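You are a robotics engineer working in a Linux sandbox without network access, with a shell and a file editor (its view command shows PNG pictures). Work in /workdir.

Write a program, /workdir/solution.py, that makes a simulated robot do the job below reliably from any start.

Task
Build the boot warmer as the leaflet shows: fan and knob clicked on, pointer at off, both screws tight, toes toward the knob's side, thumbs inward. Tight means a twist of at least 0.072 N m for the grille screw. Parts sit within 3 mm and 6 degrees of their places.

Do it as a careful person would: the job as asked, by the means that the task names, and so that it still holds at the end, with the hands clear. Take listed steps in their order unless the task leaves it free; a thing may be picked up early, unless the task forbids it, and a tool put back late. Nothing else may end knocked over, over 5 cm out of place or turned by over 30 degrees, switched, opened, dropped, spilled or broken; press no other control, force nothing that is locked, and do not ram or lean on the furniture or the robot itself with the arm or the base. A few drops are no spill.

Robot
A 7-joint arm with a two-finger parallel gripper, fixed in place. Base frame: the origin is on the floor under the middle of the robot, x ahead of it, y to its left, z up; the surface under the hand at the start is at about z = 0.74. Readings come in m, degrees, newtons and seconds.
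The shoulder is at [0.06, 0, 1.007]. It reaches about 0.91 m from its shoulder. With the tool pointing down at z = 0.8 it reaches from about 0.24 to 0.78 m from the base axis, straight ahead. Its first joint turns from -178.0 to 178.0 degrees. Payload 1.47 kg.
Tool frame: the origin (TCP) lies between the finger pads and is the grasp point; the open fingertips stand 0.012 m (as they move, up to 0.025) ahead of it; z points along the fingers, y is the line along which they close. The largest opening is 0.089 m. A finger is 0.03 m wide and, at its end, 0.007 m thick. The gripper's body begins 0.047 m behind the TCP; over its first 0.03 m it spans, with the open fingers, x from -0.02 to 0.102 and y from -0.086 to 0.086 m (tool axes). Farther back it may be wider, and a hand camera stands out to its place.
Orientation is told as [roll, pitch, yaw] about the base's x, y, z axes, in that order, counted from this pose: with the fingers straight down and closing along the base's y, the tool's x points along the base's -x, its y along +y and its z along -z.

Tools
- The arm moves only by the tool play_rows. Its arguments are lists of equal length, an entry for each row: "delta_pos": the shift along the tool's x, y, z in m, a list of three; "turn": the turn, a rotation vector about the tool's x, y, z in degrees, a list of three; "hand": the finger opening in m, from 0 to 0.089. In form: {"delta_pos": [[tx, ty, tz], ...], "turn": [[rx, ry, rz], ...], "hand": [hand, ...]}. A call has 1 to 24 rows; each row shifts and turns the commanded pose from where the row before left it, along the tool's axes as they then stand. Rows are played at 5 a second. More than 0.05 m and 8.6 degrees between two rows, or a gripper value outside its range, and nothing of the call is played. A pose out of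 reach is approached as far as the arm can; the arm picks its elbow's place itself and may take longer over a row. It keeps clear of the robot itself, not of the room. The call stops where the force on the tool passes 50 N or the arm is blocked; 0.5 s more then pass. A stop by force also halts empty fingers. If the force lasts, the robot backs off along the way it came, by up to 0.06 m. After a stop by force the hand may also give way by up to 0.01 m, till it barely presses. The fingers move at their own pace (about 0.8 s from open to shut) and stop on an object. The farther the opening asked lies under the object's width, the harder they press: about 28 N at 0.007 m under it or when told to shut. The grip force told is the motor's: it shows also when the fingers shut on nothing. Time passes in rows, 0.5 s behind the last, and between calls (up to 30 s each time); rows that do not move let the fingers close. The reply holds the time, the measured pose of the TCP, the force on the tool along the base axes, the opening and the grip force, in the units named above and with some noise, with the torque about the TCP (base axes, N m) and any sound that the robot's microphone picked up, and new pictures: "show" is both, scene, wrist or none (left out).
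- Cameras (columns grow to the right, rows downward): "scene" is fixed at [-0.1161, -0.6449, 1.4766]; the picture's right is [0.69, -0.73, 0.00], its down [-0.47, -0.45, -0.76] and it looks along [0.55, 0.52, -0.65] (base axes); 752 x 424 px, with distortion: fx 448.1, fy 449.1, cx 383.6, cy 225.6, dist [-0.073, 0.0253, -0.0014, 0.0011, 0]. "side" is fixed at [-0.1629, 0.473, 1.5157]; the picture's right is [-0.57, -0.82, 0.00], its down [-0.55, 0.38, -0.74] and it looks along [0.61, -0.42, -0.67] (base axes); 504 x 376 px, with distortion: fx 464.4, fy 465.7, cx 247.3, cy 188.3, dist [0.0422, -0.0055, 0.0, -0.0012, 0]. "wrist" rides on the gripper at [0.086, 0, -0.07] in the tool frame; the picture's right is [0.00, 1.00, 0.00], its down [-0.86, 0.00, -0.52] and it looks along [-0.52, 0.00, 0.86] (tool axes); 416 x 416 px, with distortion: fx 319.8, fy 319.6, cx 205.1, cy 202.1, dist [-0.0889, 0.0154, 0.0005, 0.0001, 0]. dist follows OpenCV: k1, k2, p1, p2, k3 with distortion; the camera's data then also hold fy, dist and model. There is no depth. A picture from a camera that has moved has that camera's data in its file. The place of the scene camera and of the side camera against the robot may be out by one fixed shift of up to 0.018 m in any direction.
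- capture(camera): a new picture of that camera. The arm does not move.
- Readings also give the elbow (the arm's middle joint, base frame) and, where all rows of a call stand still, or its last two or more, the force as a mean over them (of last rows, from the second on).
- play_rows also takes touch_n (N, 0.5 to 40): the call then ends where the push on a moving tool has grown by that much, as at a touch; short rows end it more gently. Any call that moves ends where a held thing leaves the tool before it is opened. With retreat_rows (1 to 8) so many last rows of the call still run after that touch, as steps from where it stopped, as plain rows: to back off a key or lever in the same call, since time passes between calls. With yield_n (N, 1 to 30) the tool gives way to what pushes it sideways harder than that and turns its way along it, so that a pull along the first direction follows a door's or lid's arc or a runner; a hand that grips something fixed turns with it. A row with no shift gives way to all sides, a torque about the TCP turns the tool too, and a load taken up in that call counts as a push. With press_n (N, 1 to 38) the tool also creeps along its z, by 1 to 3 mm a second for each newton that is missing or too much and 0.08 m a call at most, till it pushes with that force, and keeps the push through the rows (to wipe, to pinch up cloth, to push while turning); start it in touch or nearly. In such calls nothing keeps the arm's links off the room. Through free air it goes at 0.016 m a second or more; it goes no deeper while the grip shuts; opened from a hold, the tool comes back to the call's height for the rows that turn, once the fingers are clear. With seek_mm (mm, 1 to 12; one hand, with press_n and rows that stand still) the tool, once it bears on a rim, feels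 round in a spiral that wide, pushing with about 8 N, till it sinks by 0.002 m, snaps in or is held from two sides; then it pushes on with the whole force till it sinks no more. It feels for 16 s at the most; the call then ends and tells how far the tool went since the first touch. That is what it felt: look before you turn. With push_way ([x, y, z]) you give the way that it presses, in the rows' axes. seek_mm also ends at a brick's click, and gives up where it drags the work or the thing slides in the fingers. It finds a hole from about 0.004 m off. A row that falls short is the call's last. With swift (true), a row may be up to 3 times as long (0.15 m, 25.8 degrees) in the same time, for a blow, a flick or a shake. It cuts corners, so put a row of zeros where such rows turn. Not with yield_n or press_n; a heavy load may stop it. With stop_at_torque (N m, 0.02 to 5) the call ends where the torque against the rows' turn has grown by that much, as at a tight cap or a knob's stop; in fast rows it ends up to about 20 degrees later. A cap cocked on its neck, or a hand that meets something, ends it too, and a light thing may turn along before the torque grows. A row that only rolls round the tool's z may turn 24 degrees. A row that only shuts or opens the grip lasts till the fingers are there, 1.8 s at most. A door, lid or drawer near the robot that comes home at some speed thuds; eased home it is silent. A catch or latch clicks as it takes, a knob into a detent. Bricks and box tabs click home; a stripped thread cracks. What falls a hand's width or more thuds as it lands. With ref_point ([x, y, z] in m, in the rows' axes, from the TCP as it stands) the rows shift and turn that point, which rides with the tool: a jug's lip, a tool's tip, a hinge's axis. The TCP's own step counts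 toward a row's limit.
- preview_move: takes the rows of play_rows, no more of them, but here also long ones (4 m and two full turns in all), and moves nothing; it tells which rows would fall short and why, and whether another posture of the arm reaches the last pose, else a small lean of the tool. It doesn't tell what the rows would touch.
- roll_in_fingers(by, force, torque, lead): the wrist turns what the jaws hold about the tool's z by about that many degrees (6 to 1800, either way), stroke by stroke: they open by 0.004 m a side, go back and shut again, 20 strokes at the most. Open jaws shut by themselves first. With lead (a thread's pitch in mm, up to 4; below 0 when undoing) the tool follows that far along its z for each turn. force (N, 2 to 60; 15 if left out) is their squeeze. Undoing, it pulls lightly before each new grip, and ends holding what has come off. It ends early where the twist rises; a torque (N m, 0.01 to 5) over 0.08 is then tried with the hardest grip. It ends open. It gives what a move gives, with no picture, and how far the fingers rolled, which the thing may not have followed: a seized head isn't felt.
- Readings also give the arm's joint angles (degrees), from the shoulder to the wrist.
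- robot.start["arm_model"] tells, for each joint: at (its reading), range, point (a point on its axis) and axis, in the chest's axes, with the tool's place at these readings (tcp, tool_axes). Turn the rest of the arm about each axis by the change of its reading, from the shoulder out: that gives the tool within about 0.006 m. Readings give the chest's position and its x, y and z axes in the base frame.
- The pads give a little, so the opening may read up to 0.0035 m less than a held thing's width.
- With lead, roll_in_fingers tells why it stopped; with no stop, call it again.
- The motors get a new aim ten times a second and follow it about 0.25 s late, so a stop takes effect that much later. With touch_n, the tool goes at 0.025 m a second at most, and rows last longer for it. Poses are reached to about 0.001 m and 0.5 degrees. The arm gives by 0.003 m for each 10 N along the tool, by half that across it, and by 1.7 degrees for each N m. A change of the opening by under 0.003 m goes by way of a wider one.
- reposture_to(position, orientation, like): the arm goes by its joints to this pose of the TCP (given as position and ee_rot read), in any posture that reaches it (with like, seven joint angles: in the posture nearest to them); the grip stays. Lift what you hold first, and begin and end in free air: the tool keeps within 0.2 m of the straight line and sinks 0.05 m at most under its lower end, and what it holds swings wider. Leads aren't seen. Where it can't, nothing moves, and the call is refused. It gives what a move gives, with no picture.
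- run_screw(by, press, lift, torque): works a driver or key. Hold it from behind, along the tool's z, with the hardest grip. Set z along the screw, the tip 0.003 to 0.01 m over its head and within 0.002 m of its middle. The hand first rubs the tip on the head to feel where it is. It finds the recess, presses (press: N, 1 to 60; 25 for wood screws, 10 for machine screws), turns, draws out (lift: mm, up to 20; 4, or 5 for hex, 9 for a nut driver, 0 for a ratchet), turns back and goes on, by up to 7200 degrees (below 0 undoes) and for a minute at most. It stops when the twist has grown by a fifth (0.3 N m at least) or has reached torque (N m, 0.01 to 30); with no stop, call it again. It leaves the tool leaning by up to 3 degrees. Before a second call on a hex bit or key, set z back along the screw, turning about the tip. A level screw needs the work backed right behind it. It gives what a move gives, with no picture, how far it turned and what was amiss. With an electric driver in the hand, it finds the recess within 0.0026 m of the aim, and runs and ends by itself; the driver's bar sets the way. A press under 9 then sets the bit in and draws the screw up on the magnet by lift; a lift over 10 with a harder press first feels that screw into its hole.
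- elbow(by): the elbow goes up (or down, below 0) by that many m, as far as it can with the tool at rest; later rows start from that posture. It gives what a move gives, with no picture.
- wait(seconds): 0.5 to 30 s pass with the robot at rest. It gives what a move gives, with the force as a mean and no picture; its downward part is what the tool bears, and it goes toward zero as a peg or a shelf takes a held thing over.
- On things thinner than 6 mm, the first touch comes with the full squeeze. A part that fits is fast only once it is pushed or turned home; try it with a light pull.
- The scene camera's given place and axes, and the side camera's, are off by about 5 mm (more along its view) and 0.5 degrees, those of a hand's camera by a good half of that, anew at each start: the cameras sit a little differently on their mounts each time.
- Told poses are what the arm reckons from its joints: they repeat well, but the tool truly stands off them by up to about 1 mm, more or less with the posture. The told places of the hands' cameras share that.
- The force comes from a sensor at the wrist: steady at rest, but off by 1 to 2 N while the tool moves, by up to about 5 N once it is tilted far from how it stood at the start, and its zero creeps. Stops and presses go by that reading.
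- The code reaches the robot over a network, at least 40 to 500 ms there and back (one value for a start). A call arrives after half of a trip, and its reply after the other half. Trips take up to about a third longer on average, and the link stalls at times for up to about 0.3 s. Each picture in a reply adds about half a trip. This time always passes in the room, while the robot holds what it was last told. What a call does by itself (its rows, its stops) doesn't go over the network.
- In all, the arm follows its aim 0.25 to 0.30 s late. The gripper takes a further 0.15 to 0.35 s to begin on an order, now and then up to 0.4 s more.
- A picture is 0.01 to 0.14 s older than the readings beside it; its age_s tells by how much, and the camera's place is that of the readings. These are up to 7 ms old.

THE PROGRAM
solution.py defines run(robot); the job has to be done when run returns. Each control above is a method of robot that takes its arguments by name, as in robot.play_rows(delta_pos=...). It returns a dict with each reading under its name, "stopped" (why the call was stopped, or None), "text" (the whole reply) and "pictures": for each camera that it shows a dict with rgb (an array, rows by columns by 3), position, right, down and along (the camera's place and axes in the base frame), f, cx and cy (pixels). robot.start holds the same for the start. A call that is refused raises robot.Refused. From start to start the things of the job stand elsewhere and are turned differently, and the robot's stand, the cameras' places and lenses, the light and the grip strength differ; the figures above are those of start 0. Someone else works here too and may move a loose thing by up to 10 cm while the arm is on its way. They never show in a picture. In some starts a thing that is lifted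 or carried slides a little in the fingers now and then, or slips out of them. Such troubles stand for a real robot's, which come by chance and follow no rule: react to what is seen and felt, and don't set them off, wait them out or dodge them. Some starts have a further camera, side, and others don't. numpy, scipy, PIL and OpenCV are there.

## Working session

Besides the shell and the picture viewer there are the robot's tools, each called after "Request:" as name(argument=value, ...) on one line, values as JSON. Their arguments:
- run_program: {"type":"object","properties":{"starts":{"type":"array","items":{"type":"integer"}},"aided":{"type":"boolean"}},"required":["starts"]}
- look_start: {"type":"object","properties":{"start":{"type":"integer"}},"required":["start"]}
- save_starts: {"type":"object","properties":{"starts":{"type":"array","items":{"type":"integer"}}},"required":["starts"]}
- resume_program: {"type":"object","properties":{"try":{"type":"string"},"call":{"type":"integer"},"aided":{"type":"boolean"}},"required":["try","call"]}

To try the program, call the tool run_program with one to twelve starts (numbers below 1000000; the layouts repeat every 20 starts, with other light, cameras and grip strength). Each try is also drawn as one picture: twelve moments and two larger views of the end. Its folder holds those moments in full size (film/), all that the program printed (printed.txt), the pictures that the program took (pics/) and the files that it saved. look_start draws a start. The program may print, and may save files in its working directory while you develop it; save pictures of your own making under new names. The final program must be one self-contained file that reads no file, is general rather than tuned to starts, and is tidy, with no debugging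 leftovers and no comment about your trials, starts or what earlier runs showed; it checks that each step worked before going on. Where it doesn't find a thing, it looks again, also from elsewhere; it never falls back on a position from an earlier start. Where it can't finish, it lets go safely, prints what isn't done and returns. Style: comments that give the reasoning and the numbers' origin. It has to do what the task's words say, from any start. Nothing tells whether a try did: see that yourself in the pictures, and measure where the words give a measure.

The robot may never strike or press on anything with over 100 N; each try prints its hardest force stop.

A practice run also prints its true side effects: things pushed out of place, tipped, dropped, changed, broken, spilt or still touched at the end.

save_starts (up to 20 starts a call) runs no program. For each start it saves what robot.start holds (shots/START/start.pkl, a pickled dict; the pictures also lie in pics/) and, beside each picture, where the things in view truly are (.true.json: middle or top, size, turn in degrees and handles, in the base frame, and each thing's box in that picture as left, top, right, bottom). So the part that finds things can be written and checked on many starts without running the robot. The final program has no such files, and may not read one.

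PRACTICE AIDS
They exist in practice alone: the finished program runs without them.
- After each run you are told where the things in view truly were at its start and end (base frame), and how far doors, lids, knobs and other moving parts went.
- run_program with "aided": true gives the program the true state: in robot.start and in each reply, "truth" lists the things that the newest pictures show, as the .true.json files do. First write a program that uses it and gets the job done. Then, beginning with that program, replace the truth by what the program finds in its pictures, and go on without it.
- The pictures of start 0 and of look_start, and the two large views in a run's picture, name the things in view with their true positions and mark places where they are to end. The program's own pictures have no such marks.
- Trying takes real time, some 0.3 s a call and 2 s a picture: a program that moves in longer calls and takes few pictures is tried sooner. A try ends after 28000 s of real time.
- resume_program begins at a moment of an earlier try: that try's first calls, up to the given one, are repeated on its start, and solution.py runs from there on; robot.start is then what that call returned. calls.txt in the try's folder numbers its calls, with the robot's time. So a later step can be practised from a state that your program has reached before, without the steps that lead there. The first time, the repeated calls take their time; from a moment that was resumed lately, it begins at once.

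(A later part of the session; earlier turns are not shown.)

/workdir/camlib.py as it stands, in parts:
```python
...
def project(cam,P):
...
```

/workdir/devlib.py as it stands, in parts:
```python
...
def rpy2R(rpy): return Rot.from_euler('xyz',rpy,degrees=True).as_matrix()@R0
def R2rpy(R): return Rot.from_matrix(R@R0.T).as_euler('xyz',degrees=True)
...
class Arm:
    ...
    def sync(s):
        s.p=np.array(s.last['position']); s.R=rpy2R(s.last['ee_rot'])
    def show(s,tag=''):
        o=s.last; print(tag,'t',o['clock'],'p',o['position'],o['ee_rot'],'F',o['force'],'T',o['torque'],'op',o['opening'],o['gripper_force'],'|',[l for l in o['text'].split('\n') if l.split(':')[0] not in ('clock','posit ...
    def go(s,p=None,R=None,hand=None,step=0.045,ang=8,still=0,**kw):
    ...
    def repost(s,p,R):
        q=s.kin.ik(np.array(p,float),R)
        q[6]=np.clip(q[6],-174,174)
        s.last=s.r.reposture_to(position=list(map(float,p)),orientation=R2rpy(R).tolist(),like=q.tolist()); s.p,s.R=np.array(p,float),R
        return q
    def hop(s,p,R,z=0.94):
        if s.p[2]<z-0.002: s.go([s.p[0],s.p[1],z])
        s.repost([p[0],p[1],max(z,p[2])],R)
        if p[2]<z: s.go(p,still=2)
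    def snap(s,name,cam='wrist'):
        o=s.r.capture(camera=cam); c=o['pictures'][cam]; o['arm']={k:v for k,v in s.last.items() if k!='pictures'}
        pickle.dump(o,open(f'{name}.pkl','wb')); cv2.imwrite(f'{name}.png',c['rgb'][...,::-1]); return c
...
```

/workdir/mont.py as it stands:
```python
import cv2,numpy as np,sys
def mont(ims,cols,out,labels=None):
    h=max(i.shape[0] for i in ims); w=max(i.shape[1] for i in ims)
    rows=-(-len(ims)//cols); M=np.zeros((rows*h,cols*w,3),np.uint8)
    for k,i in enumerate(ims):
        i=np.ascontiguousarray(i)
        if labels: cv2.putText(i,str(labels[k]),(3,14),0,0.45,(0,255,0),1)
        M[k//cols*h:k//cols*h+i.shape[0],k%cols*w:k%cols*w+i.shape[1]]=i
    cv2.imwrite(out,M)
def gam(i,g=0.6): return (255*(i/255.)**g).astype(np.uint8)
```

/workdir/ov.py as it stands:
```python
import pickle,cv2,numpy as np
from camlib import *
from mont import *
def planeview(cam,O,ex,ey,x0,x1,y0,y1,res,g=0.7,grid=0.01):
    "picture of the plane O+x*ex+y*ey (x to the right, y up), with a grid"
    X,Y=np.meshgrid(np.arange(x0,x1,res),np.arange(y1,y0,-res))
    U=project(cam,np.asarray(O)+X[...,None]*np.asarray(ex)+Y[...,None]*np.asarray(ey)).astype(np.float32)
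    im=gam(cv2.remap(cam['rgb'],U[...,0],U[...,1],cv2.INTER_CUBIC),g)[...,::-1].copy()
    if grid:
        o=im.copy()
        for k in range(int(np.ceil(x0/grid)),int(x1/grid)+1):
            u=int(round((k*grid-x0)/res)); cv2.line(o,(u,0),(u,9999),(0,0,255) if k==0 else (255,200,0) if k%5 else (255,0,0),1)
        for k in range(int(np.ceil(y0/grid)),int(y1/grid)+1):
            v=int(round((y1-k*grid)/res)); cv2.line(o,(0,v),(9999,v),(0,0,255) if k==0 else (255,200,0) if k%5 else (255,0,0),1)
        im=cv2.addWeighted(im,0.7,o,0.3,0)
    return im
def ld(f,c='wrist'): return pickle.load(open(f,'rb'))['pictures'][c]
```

View /workdir/v/b.png

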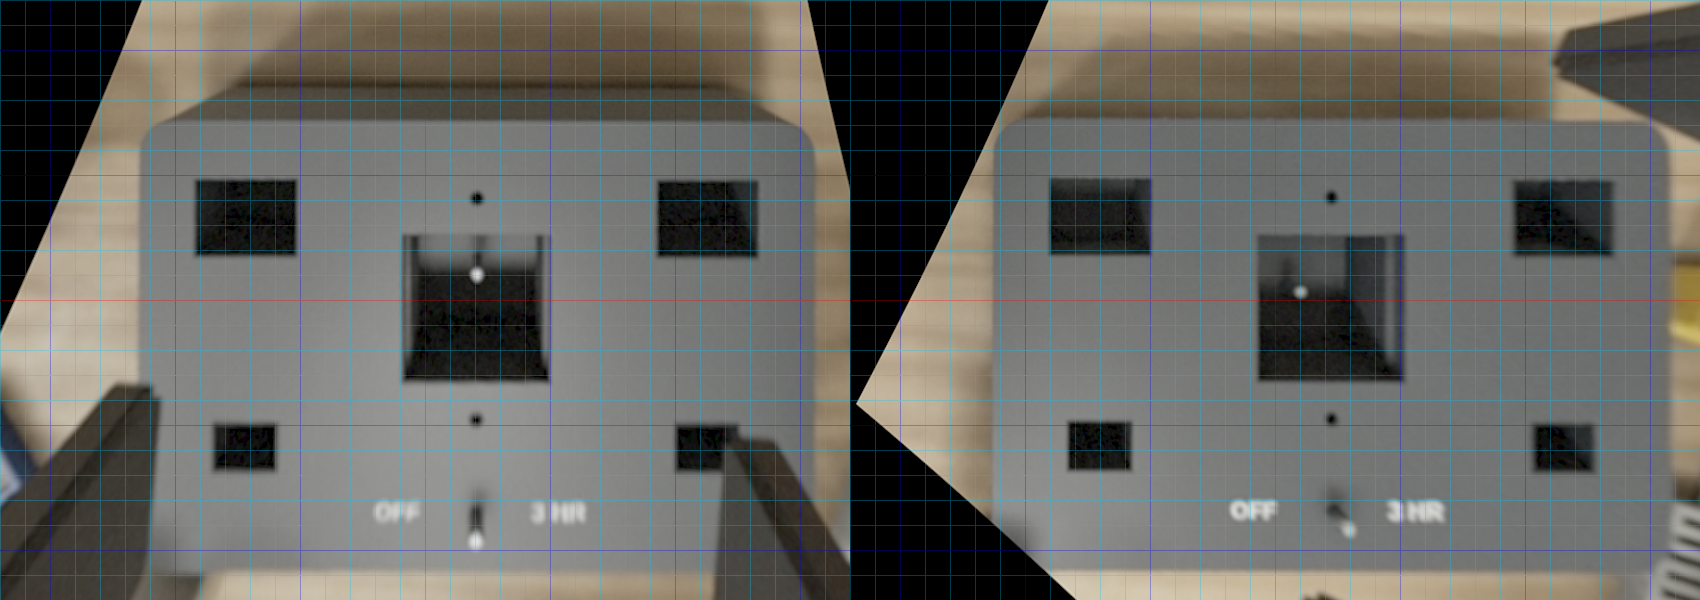

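```bash
mkdir -p /workdir/src; cd /workdir; cat > src/a_geom.py <<'E'
import itertools

import cv2
import numpy as np
from scipy.spatial import ConvexHull
from scipy.spatial.transform import Rotation

MM = 0.001
UP = np.array([0.0, 0.0, 1.0])


# ---------------------------------------------------------------- geometry
# A pose is a 4 x 4 matrix. Lengths are in m and angles in degrees.

def pose(position=(0, 0, 0), axes=None):
    out = np.eye(4)
    out[:3, 3] = position
    if axes is not None:
        out[:3, :3] = axes
    return out


def rotation(vector):
    """The matrix of a rotation vector in degrees."""
    return cv2.Rodrigues(np.radians(np.asarray(vector, float)))[0]


def rotation_vector(axes):
    return Rotation.from_matrix(axes).as_rotvec(degrees=True)


def spin(yaw, position=(0, 0, 0)):
    return pose(position, rotation([0, 0, yaw]))


def inverse(frame):
    return pose(-frame[:3, :3].T @ frame[:3, 3], frame[:3, :3].T)


def carry(frame, points):
    """Points given in a frame, told in the frame's parent."""
    return np.asarray(points, float) @ frame[:3, :3].T + frame[:3, 3]


def shifted(frame, by):
    return pose(frame[:3, 3] + by, frame[:3, :3])


def heading(vector):
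    return np.degrees(np.arctan2(vector[1], vector[0]))


def wrap(angle, period=360.0):
    return (angle + period / 2) % period - period / 2


def unit(vector):
    return vector / np.linalg.norm(vector, axis=-1, keepdims=True)


def angle_between(a, b):
    return np.degrees(np.arccos(np.clip(unit(np.asarray(a, float)) @ unit(np.asarray(b, float)), -1, 1)))


def apart(a, b):
    """The level distance between two poses."""
    return np.linalg.norm(a[:2, 3] - b[:2, 3])


def nudged(frame, step):
    """The pose shifted by step[:3] and turned about its origin by step[3:] (radians), in the parent's axes."""
    return pose(frame[:3, 3] + step[:3], rotation(np.degrees(step[3:])) @ frame[:3, :3])


class Solid:
    """A convex body: its corners, its face planes, and its edges with the two faces that meet in each."""

    def __init__(self, points):
        points = np.asarray(points, float)
        hull = ConvexHull(points)
        self.corners = points[hull.vertices]
        self.planes = np.unique(hull.equations.round(6), axis=0)
        ends, faces = [], []
        for face, (simplex, neighbours) in enumerate(zip(hull.simplices, hull.neighbors)):
            for opposite, other in enumerate(neighbours):
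                pair = hull.equations[[face, other], :3]
                if other > face and pair[0] @ pair[1] < 0.99999:
                    ends.append(points[np.delete(simplex, opposite)])
                    faces.append(pair)
        self.ends, self.faces = np.array(ends), np.array(faces)

    def distance(self, points):
        """How far points lie outside; near corners it tells too little, which errs on the safe side."""
        return (points @ self.planes[:, :3].T + self.planes[:, 3]).max(-1)

    def hides(self, eye, points, swell):
        """Whether the body, grown by swell, lies between the eye and each point."""
        start = self.planes[:, :3] @ eye + self.planes[:, 3] - swell
        slope = (points - eye) @ self.planes[:, :3].T
        crossing = -start / np.where(np.abs(slope) < 1e-12, 1e-12, slope)
        enter = np.where(slope < 0, crossing, 0).max(1)
        leave = np.where(slope >= 0, crossing, 1).min(1)
        return enter < np.minimum(leave, 1)


def oblong(width, depth, z, radius=0.0, x=0.0, y=0.0, steps=3):
    """The corners (m) of a level rectangle given in mm, rounded by radius, counter-clockwise."""
    points = []
    for quarter, (sx, sy) in enumerate([(1, 1), (-1, 1), (-1, -1), (1, -1)]):
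        for angle in np.radians(90 * quarter + np.linspace(0, 90, steps + 1 if radius else 1)):
            points.append([x + sx * (width / 2 - radius) + radius * np.cos(angle),
                           y + sy * (depth / 2 - radius) + radius * np.sin(angle), z])
    return np.array(points) * MM


def circle(diameter, z, x=0.0, y=0.0, steps=20):
    angles = np.linspace(0, 2 * np.pi, steps, endpoint=False)
    return np.stack([x + diameter / 2 * np.cos(angles), y + diameter / 2 * np.sin(angles),
                     np.full(steps, z)], 1) * MM


def loft(*outlines):
    return Solid(np.vstack(outlines))


def block(width, depth, low, high, radius=0.0, x=0.0, y=0.0):
    return loft(oblong(width, depth, low, radius, x, y), oblong(width, depth, high, radius, x, y))


def cylinder(diameter, low, high, x=0.0, y=0.0):
    return loft(circle(diameter, low, x, y), circle(diameter, high, x, y))


def along_edges(ends, spacing):
    """Evenly spread points on line segments: the points, their directions, and each one's segment."""
    span = ends[:, 1] - ends[:, 0]
    length = np.linalg.norm(span, axis=1)
    total = np.cumsum(length)
    at = np.arange(spacing / 2, total[-1], spacing) if len(ends) else np.zeros(0)
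    index = np.searchsorted(total, at)
    way = span[index] / length[index, None]
    return ends[index, 1] - way * (total[index] - at)[:, None], way, index
E
cat > bcal.py <<'E'
import sys,glob,pickle
exec(open('src/a_geom.py').read())
from scipy.optimize import least_squares
from scipy.ndimage import gaussian_filter1d
from camlib import project
from ov import ld,planeview,mont,gam
def corr(c,h):
    M=np.array([c['right'],c['down'],c['along']]); M=Rotation.from_matrix(M).as_matrix(); N=rotation(h[3:])@M
    return dict(c,position=c['position']+M.T@h[:3]*MM,right=N[0],down=N[1],along=N[2])
def loops(d):
    L=[]
    for s in(-1,1):
        L+=[oblong(d['bw'],d['bd'],0,0,s*d['bu'],d['bv']),oblong(d['gw'],d['gd'],0,0,s*d['gu'],d['gv']),circle(d['hd'],0,0,d['fv']+s*d['hv'],12)]
    L+=[oblong(d['fw'],d['fw'],0,0,0,d['fv']),oblong(d['W'],d['D'],0,d['r'],steps=5)]
    P=[];T=[];K=[]
    for k,l in enumerate(L):
        for a,b in zip(l,np.roll(l,-1,0)):
            n=1 if len(l)==12 or (len(l)>12 and np.linalg.norm(a-b)<0.05) else (8 if k<6 else 16 if k==6 else 30)
            for t in (np.linspace(.12,.88,n) if n>1 else [.5]): P.append(a+(b-a)*t);T.append(unit(b-a));K.append(k)
    return np.array(P),np.array(T),np.array(K)
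if __name__=='__main__':
  d0=dict(bw=40.5,bd=30.5,bu=92.5,bv=51,gw=25.5,gd=19,gu=92.5,gv=-41,hd=5,fv=15,hv=44,fw=59,W=270,D=180,r=16)
  keys=list(d0)
  for files in [sorted(glob.glob('runs/004_start0/base?.pkl')+glob.glob('runs/004_start0/drv?.pkl')),sorted(glob.glob('runs/006_start0/*ock?.pkl')+glob.glob('runs/006_start0/shaft?.pkl'))]:
    C=[ld(f) for f in files]
    x=np.r_[np.zeros(6),512,-51.5,790,-90,list(d0.values())]
    def model(x):
        P,T,K=loops(dict(zip(keys,x[10:]))); F=spin(x[9],x[6:9]*MM); return carry(F,P),T@F[:3,:3].T,K
    for reach in (10,6,3,2,2):
        P,T,K=model(x); obs=[]
        for c in C:
            cc=corr(c,x[:6]); U=project(cc,P); t=unit(project(cc,P+T*1e-4)-U+1e-12); n=np.stack([-t[:,1],t[:,0]],1)
            s=np.arange(-reach-2,reach+2.01,.25); G=(U[:,None]+s[:,None]*n[:,None]).astype(np.float32)
            g=c['rgb'].astype(np.float32).mean(2); pr=sum(cv2.remap(g,G[...,0]+np.float32(k*t[:,:1]),G[...,1]+np.float32(k*t[:,1:]),cv2.INTER_LINEAR) for k in(-.7,0,.7))/3
            gr=gaussian_filter1d(pr,3,1,order=1)[:,8:-8]*4; s=s[8:-8]; i=gr.argmax(1).clip(1,len(s)-2); r=np.arange(len(i))
            a,b,e=gr[r,i-1],gr[r,i],gr[r,i+1]; off=s[i]+.25*np.clip(.5*(a-e)/(a-2*b+e-1e-9),-1,1)
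            ok=(b>2.5)&(U.min(1)>12)&(U.max(1)<404)&~((U[:,1]>245)&(np.abs(U[:,0]-205)>100))&(np.abs(off)<reach-.3)
            if reach<5: ok&=(K!=7)|(b>10)
            obs.append((ok,(U+off[:,None]*n)[ok],n[ok]))
        def res(x):
            P,T,K=model(x)
            return np.concatenate([((project(corr(c,x[:6]),P[ok])-u)*n).sum(1) for c,(ok,u,n) in zip(C,obs)]+[x[:3]/30,x[3:6]/1,(x[10:]-list(d0.values()))*(.05 if reach<5 else 10)])
        o=least_squares(res,x,loss='cauchy',f_scale=max(.3,reach/6)); x=o.x
    print(len(o.fun),np.median(np.abs(o.fun)).round(3),x[:10].round(2).tolist(),{k:round(float(v),2) for k,v in zip(keys,x[10:])})
    print(' sd',(0.3*np.sqrt(np.diag(np.linalg.inv(o.jac.T@o.jac))))[:10].round(2))
E
python3 bcal.py
```

```text
1542 0.151 [-0.38, -2.75, 3.34, -0.09, -0.18, -0.01, 513.43, -50.82, 786.98, -90.11] {'bw': 40.56, 'bd': 30.48, 'bu': 91.88, 'bv': 50.81, 'gw': 25.61, 'gd': 19.59, 'gu': 91.87, 'gv': -39.98, 'hd': 4.96, 'fv': 14.93, 'hv': 43.92, 'fw': 58.52, 'W': 269.02, 'D': 179.17, 'r': 13.82}
 sd [0.1  3.33 5.52 0.02 0.02 0.01 0.04 0.03 6.43 0.02]
1831 0.193 [-0.66, 1.25, -4.05, -0.04, -0.26, 0.12, 513.67, -51.01, 795.35, -90.0] {'bw': 40.87, 'bd': 30.81, 'bu': 92.02, 'bv': 50.91, 'gw': 25.85, 'gd': 19.96, 'gu': 91.92, 'gv': -40.11, 'hd': 5.55, 'fv': 14.96, 'hv': 44.06, 'fw': 58.98, 'W': 269.65, 'D': 179.52, 'r': 13.78}
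 sd [0.07 0.06 0.1  0.01 0.02 0.01 0.03 0.01 0.11 0.01]
```

```bash
cd /workdir; cat >> devlib.py <<'E'
import builtins
_log=None
def log(*a):
    global _log
    if _log is None: _log=open('log.txt','w')
    builtins.print(*a,file=_log,flush=True)
print=log
def tip(w): return 0.012+0.055*(np.sqrt(1-((w/2-0.009)/0.055)**2)-0.7643)
def Y(y): return rpy2R([0,0,y])
E
python3 -c "
exec(open('bcal.py').read().split('if __name__')[0])
from camlib import *
h=np.array([-0.38,-1.2,0.76,-0.09,-0.18,-0.01])
C=[corr(ld(f'runs/004_start0/knob{i}.pkl'),h) for i in range(5)]
ims=[planeview(c,[0.355,-0.52,0.76],[1,0,0],[0,1,0],-0.04,0.04,-0.04,0.04,0.00025,0.8) for c in C]
C=[corr(ld(f'runs/004_start0/grille{i}.pkl'),h) for i in range(5)]
F=spin(-107)[:3,:3]
for z in (0.743,0.751,0.765): ims+=[planeview(c,[0.382,-0.262,z],F[:,1],-F[:,0],-0.06,0.06,-0.04,0.04,0.00025,0.8) for c in C[1:4]]
mont(ims[:3]+ims[5:],3,'v/a.png')
"
```

```text
(no output)
```

View /workdir/v/a.png

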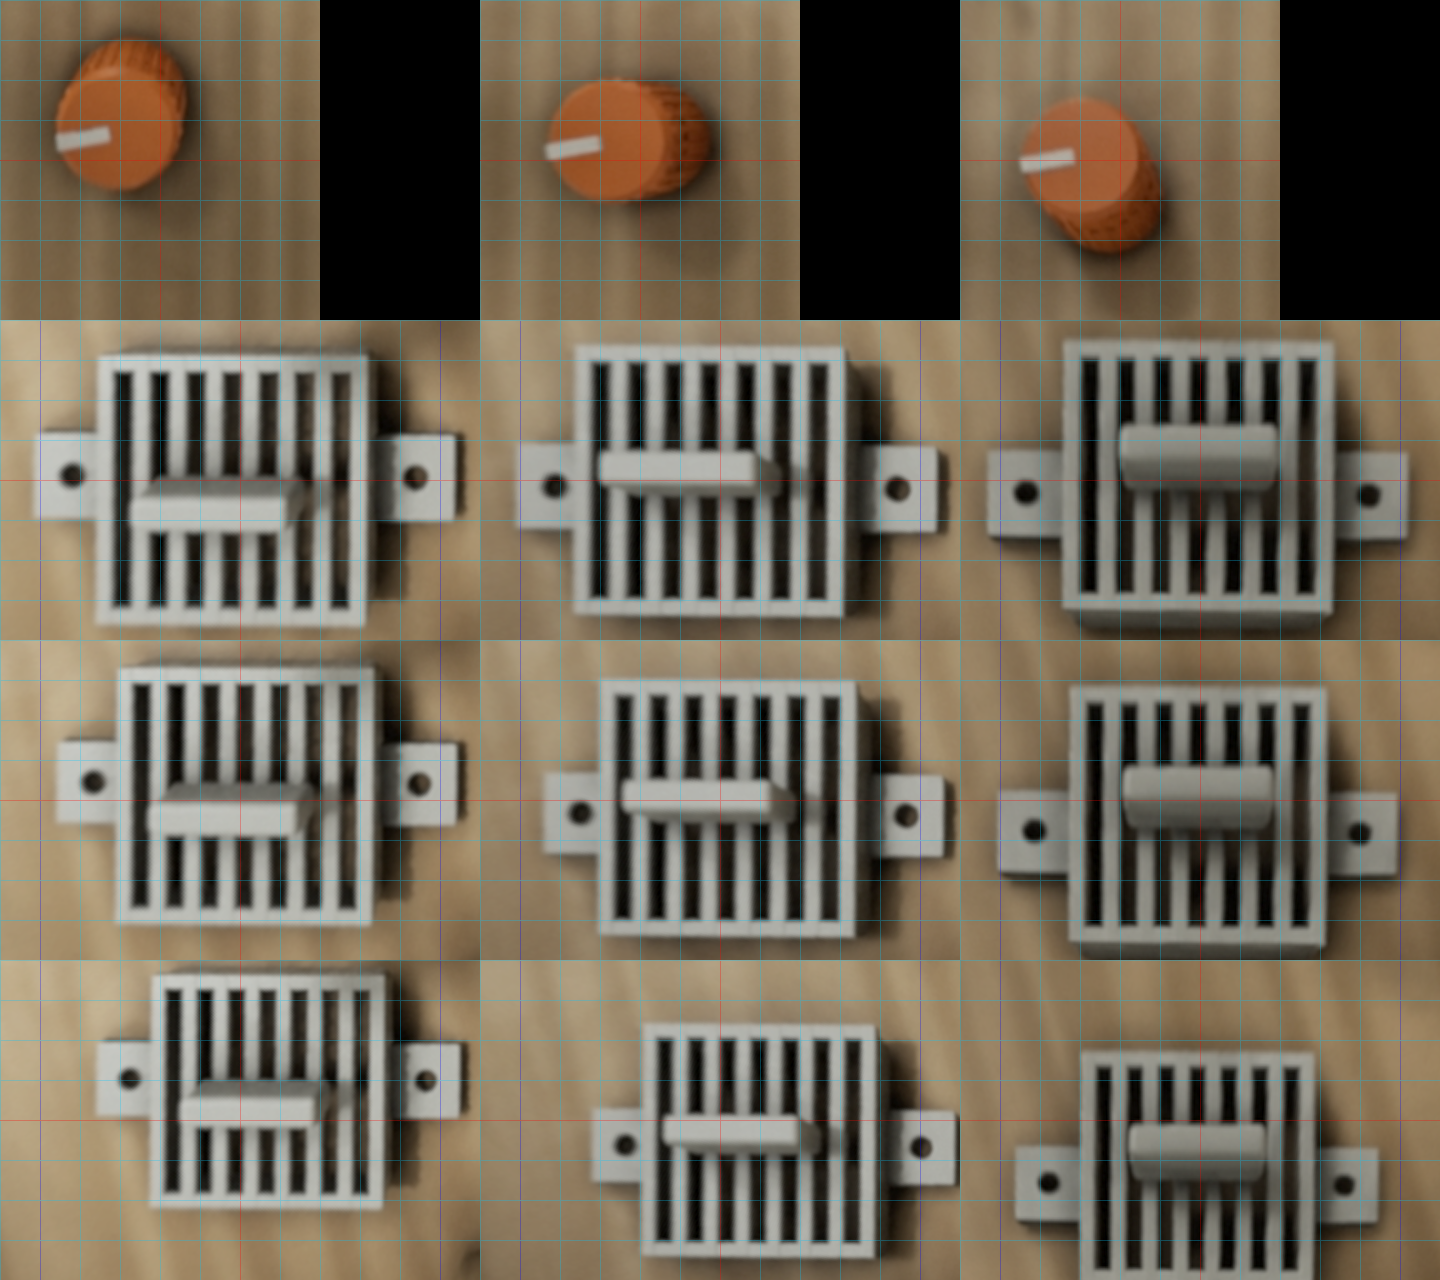

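```bash
cd /workdir; cat > solution.py <<'E'
import sys; sys.path.insert(0,'/workdir')
from devlib import *
def run(robot):
    a=Arm(robot)
    a.hop([0.53,0.0,0.84],Y(90)); a.go(hand=0.01,still=4)
    a.go([0.53,0.0,0.81],touch_n=2,step=0.002); a.show('base'); a.go(still=3); a.show('base')
    a.hop([0.65,-0.25,0.78],Y(90))
    a.go([0.65,-0.25,0.75],touch_n=2,step=0.002); a.show('table'); a.go(still=3); a.show('table')
    c=robot.start['pictures']['scene']
    # name, xy, tip height, tool yaw, width, centre below tcp
    T=[('knob',(0.3435,-0.517),0.746,10,0.032),('fan',(0.435,-0.505),0.755,10,0.015),('grille',(0.382,-0.262),0.754,-107+90+180,0.009),('screw',(0.595,-0.372),0.754,60,0.009),
       ('glove',(0.511,-0.255),0.78,150,0.024),('boot',(0.563,0.184),0.77,45+180,0.047),('pod',(0.397,0.423),0.762,121+90,0.006),('collar',(0.575,0.331),0.743,-77,0.05),('gtube',(0.6,0.26),0.785,-13,0.019),('filter',(0.338,-0.38),0.749,76,0.058)]
    for k,xy,zt,yaw,w in T:
        a.go([a.p[0],a.p[1],0.94],hand=min(0.089,w+0.02))
        p=np.r_[xy,zt+tip(w)]
        a.hop(p+[0,0,0.05],Y(yaw)); a.snap(k+'_pre'); a.go(p,still=2,step=0.02); a.snap(k+'_open')
        a.go(hand=max(0,w-(0.008 if k!='filter' else 0.002)),still=2); a.show(k); a.snap(k+'_shut')
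        a.go(p+[0,0,0.1]); a.snap(k+'_held'); a.go(np.r_[xy,1.05])
        P=c['position']+0.2*c['along']
        for i,(z,x) in enumerate([(c['down'],-c['along']),(c['down'],c['right']),(-c['along'],-c['down'])]):
            R=Rot.from_matrix(np.stack([x,np.cross(z,x),z],1)).as_matrix()
            Q=P-0.04*z
            if i==2: Q=c['position']+0.2*c['along']
            if i==0: x=c['along']; R=Rot.from_matrix(np.stack([x,np.cross(z,x),z],1)).as_matrix()
            try:
                if i==0: a.repost([0.3,-0.4,1.15],Y(-140))
                a.last=robot.reposture_to(position=Q.tolist(),orientation=R2rpy(R).tolist()); a.sync(); a.snap(f'{k}{i}','scene')
            except robot.Refused as e: print(k,i,e)
        try:
            a.repost([0.3,-0.4,1.15],Y(-140))
        except robot.Refused as e: print(k,'back',e)
        a.hop(p+[0,0,0.005],Y(yaw),1.0); a.go(p,touch_n=3); a.show(k+' back'); a.go(hand=w+0.02,still=2)
E
```

```text
(no output)
```

Request:
run_program(starts=[0], aided=true)

```text
start 0: the program ran to its end; ended at 327 s after 220 calls; force stops 0; side effects: none; picture: runs/007_start0/film.png
truly, at the start (base frame, m): filter pad middle [0.338, -0.38, 0.748], turned 76.0 degrees; fan grille middle [0.382, -0.262, 0.752], turned -107.0 degrees; scent pod middle [0.359, 0.294, 0.758], turned 134.0 degrees; boot tube middle [0.306, 0.187, 0.795], turned 103.0 degrees; drip collar middle [0.575, 0.331, 0.746], turned -77.0 degrees; boot nozzle middle [0.563, 0.184, 0.77], turned -45.0 degrees; glove tube middle [0.353, 0.351, 0.772], turned 153.0 degrees; glove nozzle middle [0.511, -0.255, 0.775], turned 150.0 degrees; scent pod middle [0.397, 0.423, 0.758], turned 121.0 degrees; boot tube middle [0.382, 0.086, 0.795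], turned -9.0 degrees; drip collar middle [0.419, 0.2, 0.746], turned 31.0 degrees; boot nozzle middle [0.678, 0.398, 0.77], turned -114.0 degrees; glove tube middle [0.6, 0.26, 0.772], turned -13.0 degrees; glove nozzle middle [0.723, -0.33, 0.775], turned -73.0 degrees; fan wheel middle [0.435, -0.505, 0.752], turned 93.0 degrees; grille screw middle [0.595, -0.372, 0.75], turned -135.0 degrees
truly, at the end (base frame, m): filter pad middle [0.338, -0.381, 0.748], turned 76.0 degrees; fan grille middle [0.383, -0.262, 0.752], turned -107.0 degrees; scent pod middle [0.359, 0.294, 0.758], turned 134.0 degrees; boot tube middle [0.306, 0.187, 0.795], turned 103.0 degrees; drip collar middle [0.575, 0.331, 0.746], turned -77.0 degrees; boot nozzle middle [0.563, 0.184, 0.77], turned -45.0 degrees; glove tube middle [0.353, 0.351, 0.772], turned 153.0 degrees; glove nozzle middle [0.511, -0.254, 0.775], turned 150.0 degrees; scent pod middle [0.397, 0.423, 0.758], turned 121.0 degrees; boot tube middle [0.382, 0.086, 0.795], turned -9.0 degrees; drip collar middle [0.419, 0.2, 0.746], turned 31.0 degrees; boot nozzle middle [0.678, 0.398, 0.77], turned -114.0 degrees; glove tube middle [0.6, 0.261, 0.772], turned -13.0 degrees; glove nozzle middle [0.723, -0.33, 0.775], turned -73.0 degrees; fan wheel middle [0.435, -0.505, 0.752], turned 92.0 degrees; timer knob middle [0.344, -0.517, 0.75], turned 10.0 degrees
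```

```bash
cd /workdir; cut -c1-330 runs/007_start0/log.txt | head -40; python3 -c "
from ov import *
from devlib import *
import os
ims=[]
for k in ['knob','fan','grille','screw','glove','boot','pod','collar','gtube','filter']:
  for i in range(3):
    f=f'runs/007_start0/{k}{i}.pkl'
    if not os.path.exists(f): ims.append(np.zeros((9,9,3),np.uint8)); continue
    o=pickle.load(open(f,'rb')); R=rpy2R(o['arm']['ee_rot']); p=np.array(o['arm']['position'])
    c=o['pictures']['scene']
    ims.append(planeview(c,p+R[:,2]*(0.04 if i==2 else 0.025),c['right'],-c['down'],-0.06,0.06,-0.06,0.04,0.0004,0.7))
mont(ims,6,'v/b.png')
"
```

```text
base t 13.2 p [0.5299, 0.0001, 0.82] [0.0, 0.0, 90.1] F [-0.6, 0.1, 1.0] T [-0.01, -0.05, 0.01] op 0.0097 0.1 | ["stopped in row 12: the force on the tool changed by as much as was asked; the commanded pose now lies on the row's line, as far along as the tool got"]
base t 14.7 p [0.53, 0.0001, 0.82] [0.0, 0.0, 90.1] F [-0.3, 0.2, 0.4] T [-0.03, -0.03, 0.0] op 0.0097 0.1 | ['mean force: [-0.25, 0.14, 0.63]']
table t 22.2 p [0.6496, -0.2497, 0.7651] [0.0, 0.0, 90.0] F [-0.2, 0.0, 0.6] T [0.02, 0.02, 0.0] op 0.0097 0.4 | ["stopped in row 10: the force on the tool changed by as much as was asked; the commanded pose now lies on the row's line, as far along as the tool got"]
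table t 23.6 p [0.6497, -0.2498, 0.7651] [-0.1, 0.0, 90.0] F [-0.2, 0.0, 0.3] T [0.0, -0.01, 0.01] op 0.0097 0.1 | ['mean force: [-0.18, -0.02, 0.42]']
knob t 34.8 p [0.3435, -0.5171, 0.7705] [0.0, -0.1, 10.0] F [-0.6, 0.3, -0.1] T [-0.05, -0.1, 0.01] op 0.032 27.5 | ['mean force: [-0.52, 0.13, 0.02]']
knob 1 it found no way there; nothing moved
knob 2 it found no way there; nothing moved
knob back t 55.0 p [0.3433, -0.5172, 0.7707] [0.0, 0.0, 10.1] F [-0.2, -0.2, 0.1] T [0.03, -0.03, 0.01] op 0.032 27.4 | ["stopped in row 1: the force on the tool changed by as much as was asked; the commanded pose now lies on the row's line, as far along as the tool got"]
fan t 66.2 p [0.4347, -0.5055, 0.7796] [0.0, 0.0, 10.1] F [-0.6, -0.6, -0.1] T [0.08, -0.09, 0.01] op 0.0161 23.5 | ['mean force: [-0.55, -0.38, 0.05]']
fan 1 it found no way there; nothing moved
fan 2 it found no way there; nothing moved
fan back t 89.8 p [0.4352, -0.5048, 0.7801] [0.1, -0.1, 9.8] F [-0.3, -0.1, -0.1] T [0.01, -0.04, 0.01] op 0.0161 23.7 | []
grille t 103.5 p [0.3817, -0.2623, 0.7785] [0.0, 0.1, 163.2] F [-0.3, 0.3, -0.5] T [-0.06, -0.06, 0.01] op 0.008 28.0 | ['mean force: [-0.31, 0.02, -0.36]']
grille 1 it found no way there; nothing moved
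grille 2 it found no way there; nothing moved
grille back t 119.4 p [0.3827, -0.2622, 0.7788] [-0.1, 0.1, 163.1] F [0.5, 0.0, 0.2] T [0.01, 0.07, 0.01] op 0.008 27.8 | []
screw t 131.0 p [0.595, -0.3721, 0.7785] [-0.1, 0.1, 60.1] F [-0.4, -0.2, -0.1] T [0.03, -0.05, 0.01] op 0.0087 27.9 | ['mean force: [-0.39, 0.13, -0.35]']
screw 1 it found no way there; nothing moved
screw 2 it found no way there; nothing moved
screw back t 149.8 p [0.5955, -0.3722, 0.7785] [0.2, 0.2, 60.2] F [-0.3, 0.1, -0.3] T [-0.01, -0.05, 0.0] op 0.0087 27.5 | []
glove t 161.1 p [0.5112, -0.2551, 0.8045] [-0.1, 0.0, 149.8] F [0.2, 0.1, -0.6] T [0.0, 0.04, 0.0] op 0.0191 8.3 | ['mean force: [-0.06, 0.05, -0.5]']
glove 1 it found no way there; nothing moved
glove 2 it found no way there; nothing moved
glove back t 177.9 p [0.5114, -0.2551, 0.8053] [-0.1, 0.1, 150.3] F [0.0, -0.3, -0.7] T [0.06, 0.0, 0.01] op 0.0191 8.5 | []
boot t 190.5 p [0.5631, 0.184, 0.7931] [0.1, -0.2, -135.2] F [0.1, -0.1, 0.0] T [0.02, 0.01, 0.0] op 0.0471 27.6 | ['mean force: [-0.08, -0.13, 0.04]']
boot 1 it found no way there; nothing moved
boot 2 it found no way there; nothing moved
boot back t 206.6 p [0.5631, 0.1841, 0.7931] [0.1, 0.1, -135.0] F [-0.1, -0.3, -0.2] T [0.06, -0.04, 0.01] op 0.0471 27.9 | []
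pod t 217.3 p [0.3969, 0.423, 0.7861] [0.1, -0.2, -148.8] F [-0.5, 0.2, 0.3] T [-0.03, -0.07, 0.01] op 0.006 27.1 | ['mean force: [-0.48, -0.03, 0.04]']
pod 1 it found no way there; nothing moved
pod 2 it found no way there; nothing moved
pod back t 235.7 p [0.3977, 0.4224, 0.7869] [0.2, -0.1, -148.8] F [-0.4, 0.5, 0.0] T [-0.07, -0.07, 0.0] op 0.006 27.2 | []
collar t 248.4 p [0.5747, 0.3309, 0.7644] [-0.1, -0.1, -77.1] F [0.1, -0.2, -0.2] T [0.04, 0.02, 0.01] op 0.0499 26.7 | ['mean force: [-0.02, -0.31, -0.18]']
collar 1 it found no way there; nothing moved
collar 2 it found no way there; nothing moved
collar back t 266.1 p [0.5755, 0.3316, 0.7663] [0.0, 0.0, -77.1] F [-0.6, 0.3, -0.4] T [-0.04, -0.1, 0.01] op 0.0499 27.7 | []
gtube t 276.8 p [0.5998, 0.2599, 0.8102] [0.0, 0.0, -12.8] F [-0.2, -0.1, 0.3] T [0.0, -0.04, 0.01] op 0.0191 20.7 | ['mean force: [-0.13, -0.1, 0.13]']
gtube 1 it found no way there; nothing moved
gtube 2 it found no way there; nothing moved
gtube back t 293.9 p [0.6006, 0.2605, 0.8105] [0.0, 0.0, -13.2] F [-0.4, -0.2, -0.3] T [0.03, -0.05, 0.01] op 0.0191 20.7 | []
```

```bash
cd /workdir; python3 -c "
from ov import *
from devlib import *
ims=[];w=[]
for k in ['knob','fan','grille','screw','glove','boot','pod','collar','gtube','filter']:
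    o=pickle.load(open(f'runs/007_start0/{k}0.pkl','rb')); R=rpy2R(o['arm']['ee_rot']); p=np.array(o['arm']['position'])
    c=o['pictures']['scene']
    ims.append(planeview(c,p+R[:,2]*0.025,c['right'],-c['down'],-0.05,0.05,-0.055,0.035,0.0003,0.7))
    w.append(cv2.resize(gam(cv2.imread(f'runs/007_start0/{k}_held.png'),0.7),(334,334)))
mont(ims+w,5,'v/b.png')
"
```

```text
(no output)
```

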